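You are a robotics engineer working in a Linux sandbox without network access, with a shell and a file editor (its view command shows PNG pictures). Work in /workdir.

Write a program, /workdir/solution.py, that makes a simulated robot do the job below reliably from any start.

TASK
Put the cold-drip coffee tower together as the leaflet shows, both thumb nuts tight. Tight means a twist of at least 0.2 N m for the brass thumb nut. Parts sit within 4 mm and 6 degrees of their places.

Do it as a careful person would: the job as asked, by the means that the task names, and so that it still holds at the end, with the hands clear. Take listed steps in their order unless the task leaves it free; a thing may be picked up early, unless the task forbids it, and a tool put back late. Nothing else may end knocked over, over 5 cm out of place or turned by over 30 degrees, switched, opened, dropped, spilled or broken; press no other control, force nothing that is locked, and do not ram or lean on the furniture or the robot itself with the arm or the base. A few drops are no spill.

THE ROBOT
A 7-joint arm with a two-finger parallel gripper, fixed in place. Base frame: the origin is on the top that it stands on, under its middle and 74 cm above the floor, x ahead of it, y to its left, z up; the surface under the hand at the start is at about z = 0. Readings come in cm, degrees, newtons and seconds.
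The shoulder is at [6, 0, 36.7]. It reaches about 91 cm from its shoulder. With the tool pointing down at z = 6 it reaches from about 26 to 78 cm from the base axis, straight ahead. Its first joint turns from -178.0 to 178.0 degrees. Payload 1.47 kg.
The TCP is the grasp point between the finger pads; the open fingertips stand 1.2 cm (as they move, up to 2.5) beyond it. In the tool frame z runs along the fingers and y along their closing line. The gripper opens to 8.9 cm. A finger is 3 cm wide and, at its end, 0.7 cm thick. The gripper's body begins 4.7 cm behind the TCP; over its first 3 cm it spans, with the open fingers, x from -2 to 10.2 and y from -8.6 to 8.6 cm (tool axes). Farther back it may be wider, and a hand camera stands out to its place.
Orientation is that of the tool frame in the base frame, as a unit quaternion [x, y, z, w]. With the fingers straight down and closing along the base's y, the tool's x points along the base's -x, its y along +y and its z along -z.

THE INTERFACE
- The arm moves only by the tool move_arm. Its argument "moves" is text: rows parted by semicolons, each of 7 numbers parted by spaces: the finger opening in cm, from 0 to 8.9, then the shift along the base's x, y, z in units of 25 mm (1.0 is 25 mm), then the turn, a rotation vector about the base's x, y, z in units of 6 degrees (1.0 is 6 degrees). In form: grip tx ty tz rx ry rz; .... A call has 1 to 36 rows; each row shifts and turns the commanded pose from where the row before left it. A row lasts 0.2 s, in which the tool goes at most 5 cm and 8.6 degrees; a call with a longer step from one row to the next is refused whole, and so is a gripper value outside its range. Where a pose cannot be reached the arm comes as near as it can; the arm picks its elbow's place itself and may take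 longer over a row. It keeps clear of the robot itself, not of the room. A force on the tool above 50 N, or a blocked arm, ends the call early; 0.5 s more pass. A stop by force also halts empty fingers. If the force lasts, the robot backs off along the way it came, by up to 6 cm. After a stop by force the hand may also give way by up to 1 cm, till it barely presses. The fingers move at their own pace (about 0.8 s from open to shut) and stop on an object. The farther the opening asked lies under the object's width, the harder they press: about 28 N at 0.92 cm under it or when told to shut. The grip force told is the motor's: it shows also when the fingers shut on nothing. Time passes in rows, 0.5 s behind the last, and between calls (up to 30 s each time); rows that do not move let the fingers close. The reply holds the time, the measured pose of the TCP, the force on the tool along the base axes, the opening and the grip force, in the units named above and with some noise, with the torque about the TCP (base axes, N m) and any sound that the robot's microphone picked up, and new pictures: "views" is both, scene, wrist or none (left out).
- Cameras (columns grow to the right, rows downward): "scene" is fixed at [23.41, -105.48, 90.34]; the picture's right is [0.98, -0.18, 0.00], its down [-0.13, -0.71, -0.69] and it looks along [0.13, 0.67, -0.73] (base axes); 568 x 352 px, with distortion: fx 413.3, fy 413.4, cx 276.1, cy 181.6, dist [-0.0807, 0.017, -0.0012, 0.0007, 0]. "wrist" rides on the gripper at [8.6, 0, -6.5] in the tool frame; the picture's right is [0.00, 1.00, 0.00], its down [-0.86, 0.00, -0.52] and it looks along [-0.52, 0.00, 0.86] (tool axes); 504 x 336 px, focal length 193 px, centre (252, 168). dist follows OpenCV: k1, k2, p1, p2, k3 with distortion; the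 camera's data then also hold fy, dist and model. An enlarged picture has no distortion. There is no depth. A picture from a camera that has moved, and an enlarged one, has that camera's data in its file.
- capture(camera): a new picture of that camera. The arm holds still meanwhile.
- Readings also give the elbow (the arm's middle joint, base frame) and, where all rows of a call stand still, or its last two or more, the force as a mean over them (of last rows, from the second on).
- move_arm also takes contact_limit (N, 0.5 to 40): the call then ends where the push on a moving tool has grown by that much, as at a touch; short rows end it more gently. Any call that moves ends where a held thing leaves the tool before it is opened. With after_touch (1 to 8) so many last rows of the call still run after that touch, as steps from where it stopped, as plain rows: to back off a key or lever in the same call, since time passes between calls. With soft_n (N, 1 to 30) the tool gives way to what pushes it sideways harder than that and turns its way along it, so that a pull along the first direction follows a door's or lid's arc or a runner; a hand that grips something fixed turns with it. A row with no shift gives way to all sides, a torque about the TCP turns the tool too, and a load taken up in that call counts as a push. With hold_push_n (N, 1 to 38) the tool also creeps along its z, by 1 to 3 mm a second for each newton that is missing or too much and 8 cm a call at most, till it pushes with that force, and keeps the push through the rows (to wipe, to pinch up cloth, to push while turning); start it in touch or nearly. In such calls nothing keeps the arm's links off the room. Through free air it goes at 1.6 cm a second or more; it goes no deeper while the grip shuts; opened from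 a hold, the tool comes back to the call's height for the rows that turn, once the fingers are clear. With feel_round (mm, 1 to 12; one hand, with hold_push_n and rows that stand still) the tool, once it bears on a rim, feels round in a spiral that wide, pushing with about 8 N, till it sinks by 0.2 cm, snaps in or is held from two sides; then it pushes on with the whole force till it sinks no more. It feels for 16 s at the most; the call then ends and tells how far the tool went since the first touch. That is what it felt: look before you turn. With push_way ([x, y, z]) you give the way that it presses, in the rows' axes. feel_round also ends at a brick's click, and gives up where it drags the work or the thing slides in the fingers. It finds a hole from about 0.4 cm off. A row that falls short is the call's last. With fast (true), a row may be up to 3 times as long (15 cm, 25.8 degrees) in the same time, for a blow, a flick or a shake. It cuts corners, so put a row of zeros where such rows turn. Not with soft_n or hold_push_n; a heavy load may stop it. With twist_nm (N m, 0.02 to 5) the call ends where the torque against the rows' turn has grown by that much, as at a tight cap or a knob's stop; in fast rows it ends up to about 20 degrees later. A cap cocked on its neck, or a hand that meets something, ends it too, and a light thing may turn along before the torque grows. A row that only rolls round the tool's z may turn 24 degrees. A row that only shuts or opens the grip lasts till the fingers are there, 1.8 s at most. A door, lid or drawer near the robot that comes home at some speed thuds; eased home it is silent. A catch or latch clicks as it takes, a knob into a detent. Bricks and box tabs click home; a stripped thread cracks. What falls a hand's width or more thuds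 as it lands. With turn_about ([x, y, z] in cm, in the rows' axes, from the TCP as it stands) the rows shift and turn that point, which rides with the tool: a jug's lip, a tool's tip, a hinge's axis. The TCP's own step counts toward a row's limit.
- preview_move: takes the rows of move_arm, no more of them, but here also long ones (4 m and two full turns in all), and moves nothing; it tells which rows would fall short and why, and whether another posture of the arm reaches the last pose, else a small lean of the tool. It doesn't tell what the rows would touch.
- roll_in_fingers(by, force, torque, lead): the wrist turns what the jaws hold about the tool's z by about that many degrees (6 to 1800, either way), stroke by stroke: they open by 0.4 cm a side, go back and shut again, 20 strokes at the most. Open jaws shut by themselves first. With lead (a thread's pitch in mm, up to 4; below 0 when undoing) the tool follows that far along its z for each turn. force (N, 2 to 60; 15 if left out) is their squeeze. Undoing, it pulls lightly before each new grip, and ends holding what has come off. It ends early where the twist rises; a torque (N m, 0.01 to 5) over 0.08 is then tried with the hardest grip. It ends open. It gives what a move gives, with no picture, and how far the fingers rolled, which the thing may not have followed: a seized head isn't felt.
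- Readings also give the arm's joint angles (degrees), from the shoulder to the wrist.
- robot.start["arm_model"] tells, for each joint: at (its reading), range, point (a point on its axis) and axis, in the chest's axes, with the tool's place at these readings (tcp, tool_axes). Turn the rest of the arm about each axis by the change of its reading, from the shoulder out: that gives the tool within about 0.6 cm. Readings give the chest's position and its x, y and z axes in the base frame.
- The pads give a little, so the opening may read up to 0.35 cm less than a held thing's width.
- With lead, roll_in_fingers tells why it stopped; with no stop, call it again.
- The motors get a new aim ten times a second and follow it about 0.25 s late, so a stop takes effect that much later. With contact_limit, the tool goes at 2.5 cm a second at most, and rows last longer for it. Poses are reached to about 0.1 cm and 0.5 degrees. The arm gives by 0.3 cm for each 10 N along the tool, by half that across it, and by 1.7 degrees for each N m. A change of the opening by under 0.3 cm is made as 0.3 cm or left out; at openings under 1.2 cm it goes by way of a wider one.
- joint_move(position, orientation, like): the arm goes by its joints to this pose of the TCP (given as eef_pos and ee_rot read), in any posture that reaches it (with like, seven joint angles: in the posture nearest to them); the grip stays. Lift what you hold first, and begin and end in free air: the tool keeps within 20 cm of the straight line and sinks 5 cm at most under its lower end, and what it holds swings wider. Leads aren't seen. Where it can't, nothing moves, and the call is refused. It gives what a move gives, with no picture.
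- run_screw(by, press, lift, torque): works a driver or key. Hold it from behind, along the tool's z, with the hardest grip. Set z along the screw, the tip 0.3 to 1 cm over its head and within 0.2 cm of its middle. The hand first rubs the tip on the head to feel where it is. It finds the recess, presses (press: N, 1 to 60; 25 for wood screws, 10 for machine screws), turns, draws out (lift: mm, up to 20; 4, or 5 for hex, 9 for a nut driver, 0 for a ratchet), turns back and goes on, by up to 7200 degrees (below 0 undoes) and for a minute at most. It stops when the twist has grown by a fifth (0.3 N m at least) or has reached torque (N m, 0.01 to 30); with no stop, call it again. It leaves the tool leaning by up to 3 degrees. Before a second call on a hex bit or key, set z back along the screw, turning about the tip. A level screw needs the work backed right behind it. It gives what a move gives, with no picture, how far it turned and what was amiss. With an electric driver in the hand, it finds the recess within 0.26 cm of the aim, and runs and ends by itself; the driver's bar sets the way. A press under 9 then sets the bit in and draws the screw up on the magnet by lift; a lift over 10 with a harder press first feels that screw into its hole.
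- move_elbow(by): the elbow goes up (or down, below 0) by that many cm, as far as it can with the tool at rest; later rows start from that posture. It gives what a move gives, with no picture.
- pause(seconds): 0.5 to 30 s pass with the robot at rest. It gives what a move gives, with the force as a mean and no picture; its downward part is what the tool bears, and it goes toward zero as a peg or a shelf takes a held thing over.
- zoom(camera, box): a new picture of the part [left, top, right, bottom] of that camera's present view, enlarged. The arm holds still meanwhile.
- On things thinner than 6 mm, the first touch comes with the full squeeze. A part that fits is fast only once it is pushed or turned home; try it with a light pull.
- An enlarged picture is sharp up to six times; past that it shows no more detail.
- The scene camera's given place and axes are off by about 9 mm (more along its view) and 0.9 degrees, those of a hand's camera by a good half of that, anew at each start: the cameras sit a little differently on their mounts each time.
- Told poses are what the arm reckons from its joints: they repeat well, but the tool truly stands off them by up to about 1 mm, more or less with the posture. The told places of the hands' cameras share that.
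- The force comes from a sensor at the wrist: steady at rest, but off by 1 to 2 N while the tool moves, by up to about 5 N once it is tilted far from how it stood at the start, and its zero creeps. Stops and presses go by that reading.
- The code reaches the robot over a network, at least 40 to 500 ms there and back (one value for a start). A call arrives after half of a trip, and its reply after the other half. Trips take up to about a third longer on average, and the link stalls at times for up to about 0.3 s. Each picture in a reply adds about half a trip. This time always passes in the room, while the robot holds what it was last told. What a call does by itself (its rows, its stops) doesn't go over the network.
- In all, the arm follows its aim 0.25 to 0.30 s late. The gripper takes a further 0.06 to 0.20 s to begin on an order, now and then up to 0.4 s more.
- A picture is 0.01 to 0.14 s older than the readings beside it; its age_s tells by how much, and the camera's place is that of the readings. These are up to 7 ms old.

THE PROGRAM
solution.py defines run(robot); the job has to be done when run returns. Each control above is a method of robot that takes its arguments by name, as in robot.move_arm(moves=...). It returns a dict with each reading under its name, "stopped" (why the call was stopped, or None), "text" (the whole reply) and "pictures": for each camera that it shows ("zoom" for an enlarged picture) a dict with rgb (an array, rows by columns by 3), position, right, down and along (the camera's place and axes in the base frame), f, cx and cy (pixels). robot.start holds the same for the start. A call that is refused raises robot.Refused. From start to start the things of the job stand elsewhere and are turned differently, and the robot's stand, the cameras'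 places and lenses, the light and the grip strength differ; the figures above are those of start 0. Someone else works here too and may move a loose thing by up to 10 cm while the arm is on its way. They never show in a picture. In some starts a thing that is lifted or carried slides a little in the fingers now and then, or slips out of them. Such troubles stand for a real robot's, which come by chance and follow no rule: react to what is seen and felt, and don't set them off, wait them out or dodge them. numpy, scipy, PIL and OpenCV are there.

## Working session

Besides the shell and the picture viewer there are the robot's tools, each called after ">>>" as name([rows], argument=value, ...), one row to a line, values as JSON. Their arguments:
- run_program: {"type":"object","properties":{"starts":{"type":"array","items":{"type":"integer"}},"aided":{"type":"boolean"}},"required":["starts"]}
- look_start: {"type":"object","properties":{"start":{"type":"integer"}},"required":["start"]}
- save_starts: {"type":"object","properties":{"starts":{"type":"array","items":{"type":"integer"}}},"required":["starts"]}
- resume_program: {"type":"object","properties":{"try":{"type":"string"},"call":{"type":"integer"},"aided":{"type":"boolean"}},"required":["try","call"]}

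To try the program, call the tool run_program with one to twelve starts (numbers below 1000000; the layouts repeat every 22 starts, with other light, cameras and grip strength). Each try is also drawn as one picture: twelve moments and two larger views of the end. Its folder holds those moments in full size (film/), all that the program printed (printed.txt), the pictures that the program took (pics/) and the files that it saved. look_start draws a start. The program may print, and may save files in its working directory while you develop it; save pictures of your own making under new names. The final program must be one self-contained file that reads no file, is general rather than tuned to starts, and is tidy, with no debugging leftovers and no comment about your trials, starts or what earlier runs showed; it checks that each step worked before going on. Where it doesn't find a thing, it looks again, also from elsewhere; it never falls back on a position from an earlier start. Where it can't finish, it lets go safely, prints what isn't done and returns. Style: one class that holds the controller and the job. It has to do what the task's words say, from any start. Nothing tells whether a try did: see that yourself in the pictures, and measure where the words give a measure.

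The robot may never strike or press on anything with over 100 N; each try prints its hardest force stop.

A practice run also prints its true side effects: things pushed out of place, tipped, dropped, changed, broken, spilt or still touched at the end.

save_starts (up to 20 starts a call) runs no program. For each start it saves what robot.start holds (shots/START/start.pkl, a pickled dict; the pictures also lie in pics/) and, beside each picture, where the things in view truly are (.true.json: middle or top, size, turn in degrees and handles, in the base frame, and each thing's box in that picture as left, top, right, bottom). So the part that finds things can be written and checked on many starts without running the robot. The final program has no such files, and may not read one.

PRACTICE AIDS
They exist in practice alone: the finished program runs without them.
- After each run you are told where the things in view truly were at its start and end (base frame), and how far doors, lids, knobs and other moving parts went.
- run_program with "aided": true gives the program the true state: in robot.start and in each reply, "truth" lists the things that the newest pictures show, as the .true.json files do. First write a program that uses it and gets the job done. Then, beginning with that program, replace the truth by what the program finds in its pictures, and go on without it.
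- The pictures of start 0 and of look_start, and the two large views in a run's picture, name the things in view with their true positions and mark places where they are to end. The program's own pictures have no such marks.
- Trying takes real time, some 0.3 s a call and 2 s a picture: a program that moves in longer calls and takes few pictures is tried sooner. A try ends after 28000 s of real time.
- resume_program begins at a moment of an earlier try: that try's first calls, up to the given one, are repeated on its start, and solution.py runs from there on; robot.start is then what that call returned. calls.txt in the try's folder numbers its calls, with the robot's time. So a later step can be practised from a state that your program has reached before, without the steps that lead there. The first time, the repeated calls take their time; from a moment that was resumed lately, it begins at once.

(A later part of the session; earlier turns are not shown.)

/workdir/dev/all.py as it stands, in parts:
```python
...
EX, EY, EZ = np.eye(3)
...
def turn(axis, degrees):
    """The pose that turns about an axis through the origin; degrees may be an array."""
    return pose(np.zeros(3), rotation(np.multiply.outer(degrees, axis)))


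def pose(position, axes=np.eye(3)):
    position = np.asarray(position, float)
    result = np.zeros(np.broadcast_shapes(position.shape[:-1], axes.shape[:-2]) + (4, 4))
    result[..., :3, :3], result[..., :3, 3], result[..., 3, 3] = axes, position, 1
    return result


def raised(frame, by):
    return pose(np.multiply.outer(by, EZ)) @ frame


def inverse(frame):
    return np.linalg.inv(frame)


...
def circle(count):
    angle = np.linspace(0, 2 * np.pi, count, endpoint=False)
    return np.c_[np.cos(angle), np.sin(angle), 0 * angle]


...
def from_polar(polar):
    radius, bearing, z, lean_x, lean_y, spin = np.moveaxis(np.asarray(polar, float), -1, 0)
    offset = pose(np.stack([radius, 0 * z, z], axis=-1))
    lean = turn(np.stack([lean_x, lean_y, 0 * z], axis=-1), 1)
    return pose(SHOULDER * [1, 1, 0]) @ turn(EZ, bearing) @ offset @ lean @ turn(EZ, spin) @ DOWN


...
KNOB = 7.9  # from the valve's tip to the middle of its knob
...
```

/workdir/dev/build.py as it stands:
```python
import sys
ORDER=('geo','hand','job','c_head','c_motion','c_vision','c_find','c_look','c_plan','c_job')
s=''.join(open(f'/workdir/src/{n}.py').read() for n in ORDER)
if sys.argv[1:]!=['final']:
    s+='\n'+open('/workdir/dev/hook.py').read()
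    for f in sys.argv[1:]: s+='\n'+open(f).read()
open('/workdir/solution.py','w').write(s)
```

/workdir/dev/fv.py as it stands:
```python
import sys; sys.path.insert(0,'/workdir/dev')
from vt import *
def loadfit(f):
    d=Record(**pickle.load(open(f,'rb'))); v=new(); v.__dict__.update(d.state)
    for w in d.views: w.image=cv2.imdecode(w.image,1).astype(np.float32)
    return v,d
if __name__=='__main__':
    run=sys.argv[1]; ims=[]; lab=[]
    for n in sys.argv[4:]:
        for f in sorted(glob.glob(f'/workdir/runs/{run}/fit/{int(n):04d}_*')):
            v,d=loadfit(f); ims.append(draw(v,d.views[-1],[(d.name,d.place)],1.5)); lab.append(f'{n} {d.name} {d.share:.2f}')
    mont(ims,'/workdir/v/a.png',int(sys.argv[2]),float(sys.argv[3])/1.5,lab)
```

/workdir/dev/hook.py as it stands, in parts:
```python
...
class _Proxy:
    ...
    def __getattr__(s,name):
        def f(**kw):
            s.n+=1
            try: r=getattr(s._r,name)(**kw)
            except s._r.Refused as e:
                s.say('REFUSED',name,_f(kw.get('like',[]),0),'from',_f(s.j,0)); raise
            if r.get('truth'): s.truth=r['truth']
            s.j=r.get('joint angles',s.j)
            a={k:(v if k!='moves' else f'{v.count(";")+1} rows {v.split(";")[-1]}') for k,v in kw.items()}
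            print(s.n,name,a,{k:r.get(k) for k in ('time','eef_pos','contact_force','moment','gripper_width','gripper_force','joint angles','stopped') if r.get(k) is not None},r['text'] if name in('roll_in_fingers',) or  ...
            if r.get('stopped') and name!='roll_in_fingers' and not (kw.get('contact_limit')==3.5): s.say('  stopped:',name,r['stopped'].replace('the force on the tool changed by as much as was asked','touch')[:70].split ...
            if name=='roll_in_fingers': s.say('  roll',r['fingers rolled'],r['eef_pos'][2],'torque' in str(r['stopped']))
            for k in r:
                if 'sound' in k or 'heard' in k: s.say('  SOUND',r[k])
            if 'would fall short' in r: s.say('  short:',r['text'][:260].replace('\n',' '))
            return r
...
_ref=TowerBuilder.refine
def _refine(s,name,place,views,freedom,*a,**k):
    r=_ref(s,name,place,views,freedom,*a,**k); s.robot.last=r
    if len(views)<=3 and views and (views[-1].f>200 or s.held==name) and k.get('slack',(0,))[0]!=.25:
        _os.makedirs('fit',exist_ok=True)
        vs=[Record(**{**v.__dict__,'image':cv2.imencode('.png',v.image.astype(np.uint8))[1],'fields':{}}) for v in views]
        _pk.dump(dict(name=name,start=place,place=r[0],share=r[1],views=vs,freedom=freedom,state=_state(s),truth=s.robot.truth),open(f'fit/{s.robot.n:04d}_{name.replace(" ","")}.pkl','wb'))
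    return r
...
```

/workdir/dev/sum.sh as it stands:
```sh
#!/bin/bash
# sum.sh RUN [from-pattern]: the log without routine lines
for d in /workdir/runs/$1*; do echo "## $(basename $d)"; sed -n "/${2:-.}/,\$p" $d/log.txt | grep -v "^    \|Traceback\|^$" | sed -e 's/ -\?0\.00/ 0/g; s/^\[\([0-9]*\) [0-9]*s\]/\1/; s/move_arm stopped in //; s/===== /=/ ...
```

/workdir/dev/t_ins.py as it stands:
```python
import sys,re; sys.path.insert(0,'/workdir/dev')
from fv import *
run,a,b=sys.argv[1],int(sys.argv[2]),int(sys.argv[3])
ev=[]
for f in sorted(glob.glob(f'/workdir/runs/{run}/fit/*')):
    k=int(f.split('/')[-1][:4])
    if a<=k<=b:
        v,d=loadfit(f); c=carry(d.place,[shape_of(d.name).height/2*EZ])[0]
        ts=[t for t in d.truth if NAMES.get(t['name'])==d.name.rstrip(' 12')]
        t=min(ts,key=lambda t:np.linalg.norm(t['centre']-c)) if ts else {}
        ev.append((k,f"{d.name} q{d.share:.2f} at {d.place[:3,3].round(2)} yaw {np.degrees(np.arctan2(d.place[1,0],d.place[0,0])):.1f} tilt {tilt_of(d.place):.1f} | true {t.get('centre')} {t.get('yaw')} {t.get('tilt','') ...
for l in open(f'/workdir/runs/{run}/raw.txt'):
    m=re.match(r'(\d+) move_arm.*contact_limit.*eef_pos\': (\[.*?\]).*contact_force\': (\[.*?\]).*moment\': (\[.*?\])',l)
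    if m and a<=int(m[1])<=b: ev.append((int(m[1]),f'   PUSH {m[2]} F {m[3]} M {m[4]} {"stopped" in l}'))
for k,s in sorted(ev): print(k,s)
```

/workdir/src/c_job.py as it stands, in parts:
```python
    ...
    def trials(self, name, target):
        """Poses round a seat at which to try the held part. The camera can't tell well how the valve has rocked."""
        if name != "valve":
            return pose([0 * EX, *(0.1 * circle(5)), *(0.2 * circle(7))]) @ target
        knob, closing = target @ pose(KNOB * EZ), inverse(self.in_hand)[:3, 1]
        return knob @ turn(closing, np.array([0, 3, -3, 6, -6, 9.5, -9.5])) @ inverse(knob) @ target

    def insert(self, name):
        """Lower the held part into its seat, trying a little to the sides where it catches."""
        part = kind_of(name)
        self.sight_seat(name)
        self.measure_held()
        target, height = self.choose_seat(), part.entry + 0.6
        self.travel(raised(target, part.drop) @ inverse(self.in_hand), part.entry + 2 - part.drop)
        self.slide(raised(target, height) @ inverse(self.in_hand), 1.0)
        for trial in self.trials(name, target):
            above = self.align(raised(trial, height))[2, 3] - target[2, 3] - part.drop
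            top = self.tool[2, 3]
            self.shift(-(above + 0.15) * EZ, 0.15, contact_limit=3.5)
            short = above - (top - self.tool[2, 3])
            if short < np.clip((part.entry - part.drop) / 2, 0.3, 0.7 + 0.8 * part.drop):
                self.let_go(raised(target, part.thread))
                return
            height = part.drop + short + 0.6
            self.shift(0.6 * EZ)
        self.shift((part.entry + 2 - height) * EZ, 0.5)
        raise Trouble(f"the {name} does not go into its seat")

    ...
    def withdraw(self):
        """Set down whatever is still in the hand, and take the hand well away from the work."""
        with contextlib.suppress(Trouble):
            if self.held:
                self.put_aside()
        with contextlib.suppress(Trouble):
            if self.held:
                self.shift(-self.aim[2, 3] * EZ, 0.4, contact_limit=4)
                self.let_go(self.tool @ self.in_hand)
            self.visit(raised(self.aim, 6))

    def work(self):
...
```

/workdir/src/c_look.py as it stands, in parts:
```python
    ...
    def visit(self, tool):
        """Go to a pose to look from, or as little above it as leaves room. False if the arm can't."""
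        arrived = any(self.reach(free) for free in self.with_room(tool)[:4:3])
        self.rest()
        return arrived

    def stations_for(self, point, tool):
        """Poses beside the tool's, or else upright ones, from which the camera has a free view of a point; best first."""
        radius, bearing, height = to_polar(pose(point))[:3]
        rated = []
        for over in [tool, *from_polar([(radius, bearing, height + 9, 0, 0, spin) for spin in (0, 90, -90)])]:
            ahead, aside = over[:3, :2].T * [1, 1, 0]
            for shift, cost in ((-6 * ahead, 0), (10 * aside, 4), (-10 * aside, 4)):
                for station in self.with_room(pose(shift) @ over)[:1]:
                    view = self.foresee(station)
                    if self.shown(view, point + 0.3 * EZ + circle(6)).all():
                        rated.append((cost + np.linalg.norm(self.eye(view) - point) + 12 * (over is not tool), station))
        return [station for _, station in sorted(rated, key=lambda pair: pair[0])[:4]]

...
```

View /workdir/v/a.png

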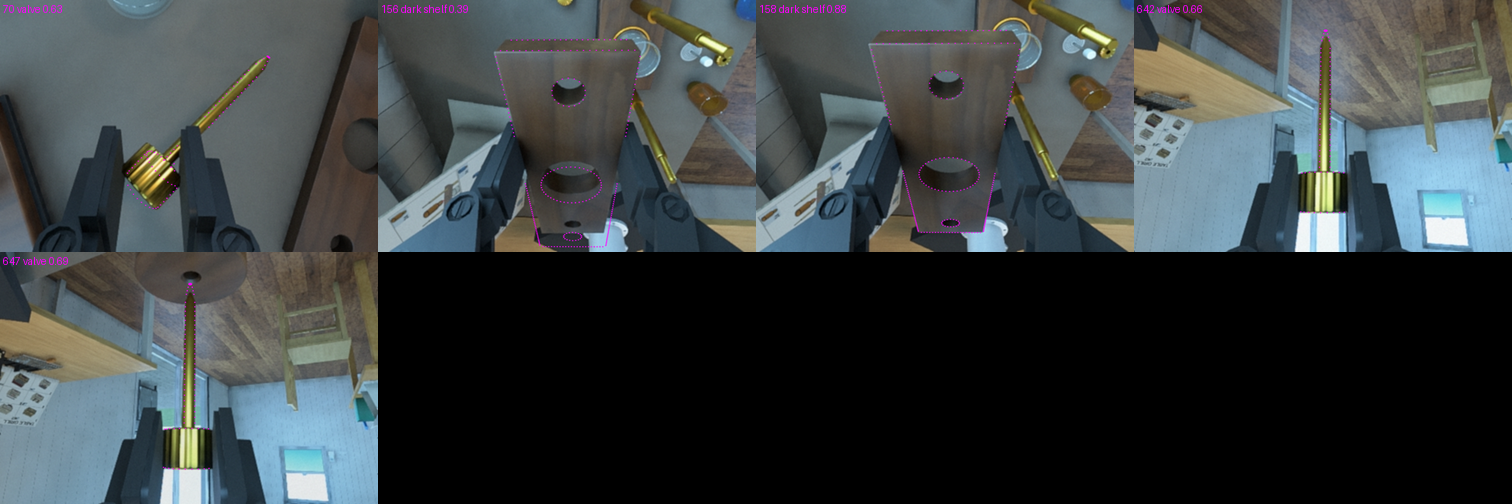

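```bash
cd /workdir && tail -9 runs/031_start0/log.txt | cut -c1-150; python3 dev/t_ins.py 031_start0 640 672 | cut -c1-150; for s in 13 17 4 5 8; do python3 dev/t_ins.py 031_start$s 0 999 | grep -A3 " lid q" | grep -A9 "lid q.* 29\.\|lid q.* 28\." >/dev/null; python3 dev/t_ins.py 031_start$s 440 999 | tail -4 | head -3 | cut -c1-150; done
```

```text
[647 1055s] measure_held q0.69 [0.18 0.00 -0.14 0.00 1.29 0.00] w2.16 TRUTH-ERR [0.5 0.1 -0.1] tilt -2
[651 1058s] measure_held q0.65 [-0.42 0.00 0.30 -0.00 -3.16 -0.00] w2.16
[654 1060s] measure_held q0.71 [0.20 -0.00 -0.14 -0.00 1.49 -0.00] w2.16 TRUTH-ERR [0.3 0.1 0.0] tilt 1
[657 1062s] measure_held q0.69 [0.18 -0.00 -0.13 0.00 1.36 0.00] w2.16 TRUTH-ERR [0.4 0.1 -0.1] tilt -2
[661 1065s] measure_held q0.65 [-0.34 0.00 0.25 -0.00 -2.61 0.00] w2.16
[664 1068s] measure_held q0.69 [0.24 0.00 -0.17 0.00 1.83 -0.00] w2.16 TRUTH-ERR [0.4 0.1 -0.0] tilt -0
[664 1068s] align [0.33 0.12 0.01 0.53 -1.72 0.20]
[670 1081s] review valve True q0.59 [0.06 0.07 0.01 0.36 -1.12 0.01]
[672 1082s] END ['beaker', 'dark shelf', 'cup', 'filter', 'pale shelf', 'nut 1', 'nut 2', 'tank', 'lid', 'valve'] t 1207.5
640 lid q0.92 at [ 44.21 -34.55  28.7 ] yaw 139.4 tilt 0.0 | true [44.2, -34.6, 29.7] 145.0 0
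642 valve q0.66 at [ 40.05 -36.    33.39] yaw -160.8 tilt 0.6 | true [39.7, -36.1, 37.8] 11.0 3
647 valve q0.69 at [ 44.48 -34.44  31.15] yaw -160.3 tilt 1.5 | true [43.9, -34.6, 35.6] 11.0 3
650 valve q0.63 at [ 43.66 -34.64  31.27] yaw -160.8 tilt 3.4 | true [43.7, -34.6, 35.6] 11.0 5
651 valve q0.65 at [ 43.54 -34.69  31.28] yaw -160.8 tilt 4.4 | true [43.7, -34.6, 35.6] 11.0 5
654 valve q0.71 at [ 44.49 -34.47  31.16] yaw -160.7 tilt 1.6 | true [44.1, -34.6, 35.5] 11.0 1
657 valve q0.69 at [ 44.48 -34.41  31.16] yaw -160.7 tilt 1.5 | true [44.0, -34.6, 35.6] 11.0 3
660 valve q0.64 at [ 43.9  -34.64  31.23] yaw -160.3 tilt 2.4 | true [43.9, -34.6, 35.6] 11.0 4
661 valve q0.65 at [ 43.74 -34.7   31.25] yaw -160.3 tilt 3.5 | true [43.9, -34.6, 35.6] 11.0 4
664 valve q0.69 at [ 44.54 -34.43  31.21] yaw -160.4 tilt 1.8 | true [44.0, -34.6, 35.6] 11.0 2
665    PUSH [45.85, -33.91, 37.55] F [0.2, 0.2, -0.2] M [-0.02, -0.09, 0.04] False
666    PUSH [45.85, -33.94, 34.68] F [0.2, 0.0, -0.3] M [0.01, -0.02, 0.0] False
670 valve q0.59 at [ 44.28 -34.47  23.51] yaw -160.6 tilt 1.2 | true [44.1, -34.6, 27.8] 11.0 0
456 valve q0.89 at [ 41.38 -12.05  31.19] yaw 178.3 tilt 0.3 | true [41.4, -12.1, 35.6] -103.0 0
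457    PUSH [43.23, -12.1, 38.28] F [0.4, 0.7, 0.1] M [-0.03, -0.1, 0.11] False
458    PUSH [43.16, -12.1, 35.43] F [0.4, 0.9, 0.1] M [-0.04, -0.11, 0.13] False
570 valve q0.86 at [ 45.87 -14.96  31.13] yaw -109.3 tilt 0.3 | true [45.9, -15.0, 35.5] -10.0 0
571    PUSH [46.39, -13.66, 36.63] F [-0.2, 0.9, -1.1] M [-0.09, 0.02, 0.06] False
572    PUSH [46.42, -13.66, 33.81] F [-0.2, 0.8, -1.0] M [-0.07, 0.02, 0.06] False
481 valve q0.78 at [ 45.86 -15.54  31.19] yaw -149.7 tilt 0.4 | true [45.8, -15.5, 35.5] -69.0 0
482    PUSH [47.59, -14.44, 37.17] F [-0.2, 0.6, 0.3] M [0.05, -0.16, 0.06] False
483    PUSH [47.52, -14.45, 34.29] F [-0.4, 0.6, 0.4] M [0.01, -0.16, 0.08] False
673 valve q0.84 at [ 44.65 -18.77  31.23] yaw -86.8 tilt 0.3 | true [44.6, -18.8, 35.6] 124.0 0
674    PUSH [44.55, -17.07, 36.34] F [1.2, -2.3, 0.0] M [0.07, 0.0, -0.17] False
675    PUSH [44.57, -17.08, 33.48] F [1.2, -2.3, 0.1] M [0.09, 0.0, -0.17] False
516 valve q0.83 at [41.8  23.56 31.22] yaw -30.7 tilt 0.3 | true [41.8, 23.6, 35.6] 52.0 2
517    PUSH [40.16, 24.53, 36.81] F [0.4, 0.8, -1.0] M [-0.07, -0.07, -0.17] False
518    PUSH [40.24, 24.6, 33.94] F [0.8, 0.8, -1.2] M [-0.09, -0.1, -0.2] False
```

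```bash
cd /workdir && python3 - <<'E'
def sub(f,a,b):
    s=open(f).read(); assert s.count(a)==1,(f,a); open(f,'w').write(s.replace(a,b))
c='src/c_job.py'
sub(c,'''        """Poses round a seat at which to try the held part. The camera can't tell well how the valve has rocked."""
        if name != "valve":
            return pose([0 * EX, *(0.1 * circle(5)), *(0.2 * circle(7))]) @ target
        knob, closing = target @ pose(KNOB * EZ), inverse(self.in_hand)[:3, 1]
        return knob @ turn(closing, np.array([0, 3, -3, 6, -6, 9.5, -9.5])) @ inverse(knob) @ target
''','''        """Poses round a seat at which to try the held part, each with the push that is allowed there."""
        if name != "valve":
            return [(target, 3.5)] + [(pose(by) @ target, 7) for by in (0 * EX, *(0.1 * circle(5)), *(0.2 * circle(7)))]
        knob, closing = target @ pose(KNOB * EZ), inverse(self.in_hand)[:3, 1]  # the camera can't tell well how it has rocked
        return [(knob @ turn(closing, rock) @ inverse(knob) @ target, 3.5) for rock in (0, 3, -3, 6, -6, 9.5, -9.5)]
''')
sub(c,"for trial in self.trials(name, target):","for trial, push in self.trials(name, target):")
sub(c,"0.15, contact_limit=3.5)","0.15, contact_limit=push)")
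sub(c,'''            self.visit(raised(self.aim, 6))
''','''            any(self.visit(tool) for tool in from_polar(self.lookouts) if np.linalg.norm((tool - self.aim)[:2, 3]) > 18)
''')
sub('src/c_look.py',"((-6 * ahead, 0), (10 * aside, 4), (-10 * aside, 4))","((-6 * ahead, 0), (10 * aside, 4), (-10 * aside, 4), (15 * aside, 12), (-15 * aside, 12))")
sub('dev/hook.py',"kw.get('contact_limit')==3.5","kw.get('contact_limit') in (3.5,7)")
sub('dev/hook.py',"r=_ref(s,name,place,views,freedom,*a,**k); s.robot.last=r","r=_ref(s,name,place,views,freedom,*a,**k); s.robot.last=r if getattr(s.robot,'__dict__',{}).get('ln')!=s.robot.n or r[1]>s.robot.last[1] else s.robot.last; s.robot.ln=s.robot.n")
E
python3 dev/build.py && python3 dev/undefined.py
```

```text
undefined set()
unused top {'run'}
unused methods set()
unknown self. set()
```

>>> run_program(starts=[10,11,15,16,18,19,27], aided=true)

```text
start 10: the program ran to its end; ended at 1130 s after 478 calls; force stops 0; side effects: none; picture: runs/032_start10/film.png
truly, at the start (base frame, cm): coffee tower stand middle [45.8, 17.1, 12.1], turned 16.0 degrees; clear beaker middle [53.6, 35.2, 3.4], turned 10.0 degrees; dark shelf middle [73.8, 23.0, 0.7], turned -21.0 degrees; amber grounds cup middle [71.2, 33.5, 3.7], turned 13.0 degrees; coffee filter middle [65.8, 7.0, 3.0], turned 17.0 degrees; pale shelf middle [20.8, 14.4, 0.7], turned -180.0 degrees; blue water tank middle [42.3, 33.1, 4.6], turned -85.0 degrees; wooden tank lid middle [8.9, 34.9, 1.0], turned 16.0 degrees; brass drip valve middle [38.4, 41.6, 0.7], turned 52.0 degrees; brass thumb nut middle [67.9, 41.9, 0.8], turned -17.0 degrees; brass thumb nut middle [29.9, 35.1, 0.8], turned 44.0 degrees; leaflet middle [78.5,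 -9.1, 13.3], turned -175.0 degrees
truly, at the end (base frame, cm): coffee tower stand middle [45.8, 17.1, 12.1], turned 16.0 degrees; clear beaker middle [45.8, 17.1, 5.8], turned -46.0 degrees; dark shelf middle [45.9, 17.1, 12.1], turned 16.0 degrees; amber grounds cup middle [45.9, 17.2, 13.9], turned 29.0 degrees; pale shelf middle [45.9, 17.1, 22.1], turned 16.0 degrees; blue water tank middle [45.9, 17.1, 24.8], turned -105.0 degrees; wooden tank lid middle [46.0, 17.2, 29.7], turned -29.0 degrees; brass drip valve middle [46.0, 17.2, 27.8], turned -35.0 degrees; brass thumb nut middle [39.3, 15.3, 23.6], turned 26.0 degrees
The tower is together and both nuts are tight.

start 11: the program ran to its end; ended at 993 s after 492 calls; force stops 0; side effects: none; picture: runs/032_start11/film.png
truly, at the start (base frame, cm): coffee tower stand middle [46.9, 13.2, 12.1], turned -103.0 degrees; clear beaker middle [51.1, 32.0, 3.4], turned 126.0 degrees; dark shelf middle [76.1, 22.4, 0.7], turned 169.0 degrees; amber grounds cup middle [73.8, 35.2, 3.7], turned -39.0 degrees; coffee filter middle [54.3, 42.8, 3.0], turned -157.0 degrees; pale shelf middle [24.3, 17.0, 0.7], turned -179.0 degrees; blue water tank middle [34.1, 33.7, 4.6], turned -169.0 degrees; wooden tank lid middle [10.0, 27.7, 1.0], turned 86.0 degrees; brass drip valve middle [31.6, 43.0, 0.7], turned 65.0 degrees; brass thumb nut middle [47.7, 41.0, 0.8], turned 92.0 degrees; brass thumb nut middle [41.6, 31.0, 0.8], turned 23.0 degrees; wooden valve holder middle [22.0, 39.5, 2.0], turned -175.0 degrees
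truly, at the end (base frame, cm): coffee tower stand middle [46.8, 13.2, 12.1], turned -103.0 degrees; clear beaker middle [46.9, 13.2, 5.8], turned 131.0 degrees; dark shelf middle [46.8, 13.2, 12.1], turned -103.0 degrees; amber grounds cup middle [46.7, 13.2, 13.9], turned 37.0 degrees; pale shelf middle [46.9, 13.2, 22.1], turned 77.0 degrees; blue water tank middle [46.9, 13.2, 24.8], turned 161.0 degrees; wooden tank lid middle [47.0, 13.2, 29.7], turned 31.0 degrees; brass drip valve middle [47.0, 13.2, 27.8], turned 156.0 degrees; brass thumb nut middle [45.3, 6.5, 23.6], turned 54.0 degrees
Trying again: the valve slipped out of the fingers.
The tower is together and both nuts are tight.

start 15: the program ran to its end; ended at 989 s after 463 calls; force stops 0; side effects: none; picture: runs/032_start15/film.png
truly, at the start (base frame, cm): coffee tower stand middle [45.9, 4.3, 12.1], turned -159.0 degrees; clear beaker middle [68.9, 18.4, 3.4], turned 30.0 degrees; dark shelf middle [79.8, 8.8, 0.7], turned -108.0 degrees; amber grounds cup middle [48.6, 20.5, 3.7], turned 19.0 degrees; coffee filter middle [59.8, 18.7, 3.0], turned 22.0 degrees; pale shelf middle [23.0, -1.5, 0.7], turned 159.0 degrees; blue water tank middle [28.0, 15.3, 4.6], turned -129.0 degrees; wooden tank lid middle [17.9, 12.5, 1.0], turned 81.0 degrees; brass drip valve middle [41.4, 20.6, 0.7], turned 161.0 degrees; brass thumb nut middle [25.1, 25.3, 0.8], turned 15.0 degrees; brass thumb nut middle [66.6, 9.4, 0.8], turned 166.0 degrees; leaflet middle [73.0, -23.8, 13.3], turned 173.0 degrees
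truly, at the end (base frame, cm): coffee tower stand middle [45.9, 4.3, 12.1], turned -159.0 degrees; clear beaker middle [46.0, 4.4, 5.8], turned -10.0 degrees; dark shelf middle [46.0, 4.4, 12.1], turned 21.0 degrees; amber grounds cup middle [46.1, 4.4, 13.9], turned -20.0 degrees; coffee filter middle [46.1, 4.4, 16.2], turned 19.0 degrees; pale shelf middle [45.9, 4.4, 22.1], turned -160.0 degrees; blue water tank middle [45.9, 4.4, 24.8], turned -37.0 degrees; wooden tank lid middle [46.0, 4.5, 29.7], turned 101.0 degrees; brass drip valve middle [46.0, 4.5, 27.8], turned -37.0 degrees; brass thumb nut middle [39.5, 1.9, 23.6], turned 30.0 degrees; brass thumb nut middle [52.3, 6.7, 23.6], turned 144.0 degrees; leaflet middle [73.0, -23.8, 13.3], turned 173.0 degrees
The tower is together and both nuts are tight.

start 16: the program ran to its end; ended at 984 s after 505 calls; force stops 0; side effects: none; picture: runs/032_start16/film.png
truly, at the start (base frame, cm): coffee tower stand middle [53.6, 25.5, 12.1], turned -85.0 degrees; clear beaker middle [82.0, 36.6, 3.4], turned 175.0 degrees; dark shelf middle [72.6, 24.5, 0.7], turned -160.0 degrees; amber grounds cup middle [50.8, 41.5, 3.7], turned -9.0 degrees; coffee filter middle [54.1, 7.8, 3.0], turned 10.0 degrees; pale shelf middle [31.4, 9.6, 0.7], turned -163.0 degrees; blue water tank middle [12.1, 27.6, 4.6], turned -174.0 degrees; wooden tank lid middle [24.4, 25.2, 1.0], turned 9.0 degrees; brass drip valve middle [35.2, 22.2, 0.7], turned 53.0 degrees; brass thumb nut middle [41.9, 41.0, 0.8], turned 9.0 degrees; brass thumb nut middle [62.5, 41.4, 0.8], turned 31.0 degrees
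truly, at the end (base frame, cm): coffee tower stand middle [53.8, 25.3, 12.1], turned -87.0 degrees; clear beaker middle [53.8, 25.3, 5.8], turned 102.0 degrees; dark shelf middle [53.7, 25.3, 12.1], turned -87.0 degrees; amber grounds cup middle [53.7, 25.3, 13.9], turned -96.0 degrees; pale shelf middle [53.7, 25.2, 22.1], turned -87.0 degrees; blue water tank middle [53.8, 25.3, 24.8], turned 147.0 degrees; wooden tank lid middle [53.8, 25.2, 29.7], turned 29.0 degrees; brass drip valve middle [53.8, 25.3, 27.8], turned 18.0 degrees; brass thumb nut middle [54.1, 18.5, 23.6], turned -15.0 degrees; brass thumb nut middle [53.4, 32.0, 23.6], turned 117.0 degrees
The tower is together and both nuts are tight.

start 18: the program ran to its end; ended at 972 s after 463 calls; force stops 0; side effects: none; picture: runs/032_start18/film.png
truly, at the start (base frame, cm): coffee tower stand middle [39.6, -6.3, 12.1], turned 66.0 degrees; clear beaker middle [71.6, -14.2, 3.4], turned 87.0 degrees; dark shelf middle [52.4, -24.5, 0.7], turned -60.0 degrees; amber grounds cup middle [59.6, -13.5, 3.7], turned 131.0 degrees; coffee filter middle [58.8, 1.0, 3.0], turned 67.0 degrees; pale shelf middle [20.5, 16.2, 0.7], turned 115.0 degrees; blue water tank middle [35.1, 9.8, 4.6], turned -132.0 degrees; wooden tank lid middle [25.2, 29.5, 1.0], turned -152.0 degrees; brass drip valve middle [41.1, 19.1, 0.7], turned 154.0 degrees; brass thumb nut middle [62.0, -34.8, 0.8], turned 82.0 degrees; brass thumb nut middle [43.4, 11.1, 0.8], turned -58.0 degrees; wooden valve holder middle [32.9, 23.0, 2.0], turned 140.0 degrees
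truly, at the end (base frame, cm): coffee tower stand middle [39.5, -6.3, 12.1], turned 66.0 degrees; clear beaker middle [39.5, -6.2, 5.8], turned 82.0 degrees; dark shelf middle [39.5, -6.2, 12.1], turned 66.0 degrees; amber grounds cup middle [39.5, -6.2, 13.9], turned 174.0 degrees; pale shelf middle [39.5, -6.4, 22.1], turned 66.0 degrees; blue water tank middle [39.7, -6.4, 24.8], turned -151.0 degrees; wooden tank lid middle [39.6, -6.5, 29.7], turned 177.0 degrees; brass drip valve middle [39.7, -6.4, 27.8], turned -62.0 degrees; brass thumb nut middle [42.3, -0.1, 23.6], turned 60.0 degrees; brass thumb nut middle [36.7, -12.5, 23.6], turned -83.0 degrees; leaflet middle [48.6, -48.3, 13.3], turned 128.0 degrees
The tower is together and both nuts are tight.

start 19: the program ran to its end; ended at 986 s after 462 calls; force stops 0; side effects: none; picture: runs/032_start19/film.png
truly, at the start (base frame, cm): coffee tower stand middle [40.8, 25.3, 12.1], turned -77.0 degrees; clear beaker middle [62.5, 31.1, 3.4], turned 87.0 degrees; dark shelf middle [69.4, 9.1, 0.7], turned -7.0 degrees; amber grounds cup middle [60.3, 20.2, 3.7], turned 147.0 degrees; coffee filter middle [77.5, 36.9, 3.0], turned -87.0 degrees; pale shelf middle [23.0, 8.7, 0.7], turned -179.0 degrees; blue water tank middle [47.6, 3.8, 4.6], turned -86.0 degrees; wooden tank lid middle [24.1, 21.7, 1.0], turned -122.0 degrees; brass drip valve middle [25.4, 36.2, 0.7], turned -4.0 degrees; brass thumb nut middle [74.0, 18.8, 0.8], turned 175.0 degrees; brass thumb nut middle [54.1, 5.8, 0.8], turned 75.0 degrees; wooden valve holder middle [17.0, 34.5, 2.0], turned -175.0 degrees
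truly, at the end (base frame, cm): coffee tower stand middle [40.8, 25.3, 12.1], turned -78.0 degrees; clear beaker middle [40.8, 25.3, 5.8], turned 129.0 degrees; dark shelf middle [40.8, 25.3, 12.1], turned 103.0 degrees; amber grounds cup middle [40.8, 25.4, 13.9], turned -170.0 degrees; coffee filter middle [40.9, 25.3, 16.2], turned -106.0 degrees; pale shelf middle [40.8, 25.4, 22.1], turned -78.0 degrees; blue water tank middle [40.9, 25.4, 24.8], turned -55.0 degrees; wooden tank lid middle [41.0, 25.4, 29.6], turned 101.0 degrees; brass drip valve middle [41.0, 25.4, 27.8], turned -111.0 degrees; brass thumb nut middle [42.2, 18.7, 23.6], turned 134.0 degrees; brass thumb nut middle [39.3, 32.0, 23.6], turned 69.0 degrees
The tower is together and both nuts are tight.

start 27: the program ran to its end; ended at 1128 s after 601 calls; force stops 0; side effects: none; picture: runs/032_start27/film.png
truly, at the start (base frame, cm): coffee tower stand middle [44.4, -18.5, 12.1], turned -40.0 degrees; clear beaker middle [60.3, -13.2, 3.4], turned 36.0 degrees; dark shelf middle [67.7, -41.4, 0.7], turned 110.0 degrees; amber grounds cup middle [76.6, -21.6, 3.7], turned 116.0 degrees; coffee filter middle [54.6, 0.6, 3.0], turned -117.0 degrees; pale shelf middle [21.9, 2.0, 0.7], turned 118.0 degrees; blue water tank middle [48.4, 4.3, 4.6], turned 45.0 degrees; wooden tank lid middle [26.1, 18.9, 1.0], turned -145.0 degrees; brass drip valve middle [45.7, -3.2, 0.8], turned 88.0 degrees; brass thumb nut middle [52.1, -10.9, 0.8], turned 164.0 degrees; brass thumb nut middle [67.0, -8.8, 0.8], turned -111.0 degrees; wooden valve holder middle [37.6, 4.1, 2.0], turned 131.0 degrees
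truly, at the end (base frame, cm): coffee tower stand middle [44.4, -18.5, 12.1], turned -40.0 degrees; clear beaker middle [44.4, -18.5, 5.8], turned 44.0 degrees; dark shelf middle [44.4, -18.6, 12.1], turned 141.0 degrees; pale shelf middle [44.5, -18.5, 22.1], turned -40.0 degrees; blue water tank middle [44.5, -18.5, 24.8], turned 17.0 degrees; wooden tank lid middle [44.4, -18.6, 29.7], turned -101.0 degrees; brass drip valve middle [44.4, -18.6, 27.8], turned 69.0 degrees; brass thumb nut middle [49.6, -22.8, 23.6], turned 81.0 degrees
The tower is together and both nuts are tight.
```

```bash
cd /workdir && sed -i 's/| grep -v "^    \\|Traceback\\|^\$"/| grep -v "^    \\|Traceback\\|^$\\|take beaker True\\|stopped: row [0-9]: touch"/' dev/sum.sh; N=30 W=120 dev/sum.sh 032
```

```text
## 032_start10
63 survey lens [-0.51 0.22 0.28 -0.03 -0.22 0.77] missing set() clutter 385
63=beaker 96=darkshelf 135=cup 
159 measure_held q0.79 [0.06 0 0.04 0 1.53 0] w4.88
165 measure_held q0.87 [-0.08 0 -0.03 0 -1.68 0] w4.88
176=filter 221=paleshelf 269=nut1 1000.0 970.0 206.0T 45.0 312=nut2 1000.0 960.0 206.0T 45.0 371=tank 407=lid 
428 inspect tank True q0.67 [0.02 0.02 0]
444=valve 
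478 END ['beaker', 'dark shelf', 'cup', 'filter', 'pale shelf', 'nut 1', 'nut 2', 'tank', 'lid', 'valve'] t 1129.4
## 032_start11
55 survey lens [-0.76 -0.07 -0.05 0.21 0.12 -0.21] missing set() clutter 295
55=beaker 89=darkshelf 132=cup 
132 choose_grasp cup cost 8.0 1s pick [76 27 7 42 -27 57] w5.0 grip [-0.4 0.0 7.1]
165 measure_held q0.74 [-0.04 0.01 -0.12 0 -0.25 0] w4.9 TRUTH-ERR [0.2 0.1 -0.0] tilt -3
168 measure_held q0.73 [0.00 0 0 0 0 0] w4.9 TRUTH-ERR [0.1 -0.0 -0.1] tilt -3
171 measure_held q0.73 [-0.00 0 0 0 0 0] w4.9 TRUTH-ERR [0.1 -0.0 -0.1] tilt -3
184 insert tries 2
186=filter 
208 inspect cup True q0.69 [-0.03 0.01 0]
219=paleshelf 252=nut1 1000.0 950.0 231.0T 45.0 297=nut2 1000.0 960.0 195.0T 45.0 340=tank 377=lid 415=valve 
431   stopped: joint_move the held thing left the tool [36.72, 42.98, 30.08]
431   SOUND thud
431 TROUBLE the valve slipped out of the fingers [37 43 30]
444 relocate valve [35.8 42.9 0.1] tilt 81
470 measure_held q0.88 [0.10 0.04 -0.26 0 1.17 0] w2.18
492 END ['beaker', 'dark shelf', 'cup', 'filter', 'pale shelf', 'nut 1', 'nut 2', 'tank', 'lid', 'valve'] t 993.0
## 032_start15
55 survey lens [0.77 0.22 0.26 0.42 0.04 -0.23] missing set() clutter 407
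55=beaker 88=darkshelf 
88 choose_grasp dark shelf cost 9.3 2s pick [72 2 3 38 -14 -110] w5.6 grip [6.8 0.0 2.9]
126=cup 159=filter 196=paleshelf 
256 insert tries 5
258=nut1 931.0 720.0 488.0T 45.0 301=nut2 1000.0 950.0 230.0T 45.0 355=tank 390=lid 422=valve 
463 END ['beaker', 'dark shelf', 'cup', 'filter', 'pale shelf', 'nut 1', 'nut 2', 'tank', 'lid', 'valve'] t 989.4
## 032_start16
56 survey lens [0.07 0.11 0.58 0.46 -0.16 -0.33] missing set() clutter 289
56 choose_grasp beaker cost 7.3 1s pick [84 26 6 9 -49 10] w5.8 grip [-0.3 0.0 6.4]
56=beaker 
56 choose_grasp beaker cost inf 0s 
56 choose_grasp beaker cost 7.3 1s pick [84 26 6 9 -49 10] w5.8 grip [-0.3 0.0 6.4]
81   stopped: row 8: touch [39.47, 29.79, 6.31]
83 put_aside beaker at [45 41 0]
119=darkshelf 155=cup 192=filter 
204 inspect filter False q0.20 [0.00 0 0] TRUTH-ERR [8.0 -1.7 0.0] tilt 0
205 take filter False F0.1
210 inspect filter False q0.04 [0.00 0 0] TRUTH-ERR [8.0 -1.7 0.0] tilt 0
222 relocate filter [46.1 9.5 0.0] tilt 0
222 take filter False F0.1
257=paleshelf 296=nut1 1000.0 960.0 207.0T 45.0 341=nut2 1000.0 990.0 183.0T 45.0 386=tank 422=lid 459=valve 
505 END ['beaker', 'dark shelf', 'cup', 'filter', 'pale shelf', 'nut 1', 'nut 2', 'tank', 'lid', 'valve'] t 984.0
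## 032_start18
66 survey lens [-0.36 -0.08 0.57 0.36 0.25 0.35] missing set() clutter 472
66=beaker 100=darkshelf 134=cup 169=filter 
193 measure_held q0.94 [0.12 -0.04 0.27 0 0.47 0] w1.36
213=paleshelf 
235 REFUSED joint_move [26 -6 -12 151 -51 7 -40] from [10 5 -12 158 -134 -41 23]
254=nut1 1000.0 1000.0 139.0T 45.0 301=nut2 1000.0 960.0 213.0T 45.0 343=tank 379=lid 426=valve 
449 measure_held q0.81 [0.15 0.05 0.22 0 -0.54 0] w2.16
463 END ['beaker', 'dark shelf', 'cup', 'filter', 'pale shelf', 'nut 1', 'nut 2', 'tank', 'lid', 'valve'] t 971.8
## 032_start19
59 survey lens [0.08 0.34 0.22 -0.17 0.28 -0.24] missing set() clutter 368
59=beaker 96=darkshelf 
132 review dark shelf True q0.70 [-0.00 -0.04 -0.09 -0.44 -0.59 0.27]
132=cup 
154 inspect dark shelf True q0.68 [-0.01 0.07 -0.07]
176=filter 211=paleshelf 245=nut1 1000.0 960.0 206.0T 26.0T 297=nut2 1000.0 950.0 206.0T 45.0 340=tank 375=lid 
396 inspect tank True q0.68 [0.03 0.02 0]
409=valve 
453 align [0.07 -0.09 0.02 0.04 -0.06 -0.03]
462 END ['beaker', 'dark shelf', 'cup', 'filter', 'pale shelf', 'nut 1', 'nut 2', 'tank', 'lid', 'valve'] t 985.5
## 032_start27
62 survey lens [-0.22 0.57 0.48 -0.32 0.13 0.11] missing set() clutter 387
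62=beaker 97=darkshelf 
97 choose_grasp dark shelf cost 10.7 2s pick [79 -37 3 -17 -25 -33] w5.6 grip [6.3 0.0 2.9]
194 align [-0.13 0 -0.09 0.10 0.54 -0.04]
232 align [0.06 -0.10 0.03 -0.56 -0.11 -0.20]
251 align [0.14 -0.07 0.09 -0.03 -0.67 -0.23]
254 insert tries 11
256=cup 298=filter 
320 inspect cup True q0.69 [0.05 0 0]
335=paleshelf 
346 REFUSED joint_move [-137 4 81 170 -80 9 -66] from [-97 -5 50 154 -56 32 -91]
394=nut1 1000.0 960.0 206.0T 45.0 438=nut2 1000.0 960.0 219.0T 1.0T 487=tank 521=lid 
544 inspect tank True q0.68 [-0.00 -0.01 0]
560=valve 
597 REFUSED joint_move [-13 24 0 78 -0 47 0] from [-5 29 11 86 -60 133 -48]
601 END ['beaker', 'dark shelf', 'cup', 'filter', 'pale shelf', 'nut 1', 'nut 2', 'tank', 'lid', 'valve'] t 1127.5
```

```bash
cd /workdir && ls && wc -l src/*.py solution.py && ls runs | tail -20
```

```text
dev
pics
runs
shots
solution.py
src
src_bak5
src_bak6
src_v3
start0
v
   179 src/c_find.py
    22 src/c_head.py
   271 src/c_job.py
   229 src/c_look.py
   184 src/c_motion.py
    66 src/c_plan.py
   115 src/c_vision.py
   241 src/geo.py
   166 src/hand.py
   149 src/job.py
  1724 solution.py
  3346 total
027_start13
028_start18
028_start19
028_start6
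029_start0
029_start13
030_start0
031_start0
031_start13
031_start17
031_start4
031_start5
031_start8
032_start10
032_start11
032_start15
032_start16
032_start18
032_start19
032_start27
```

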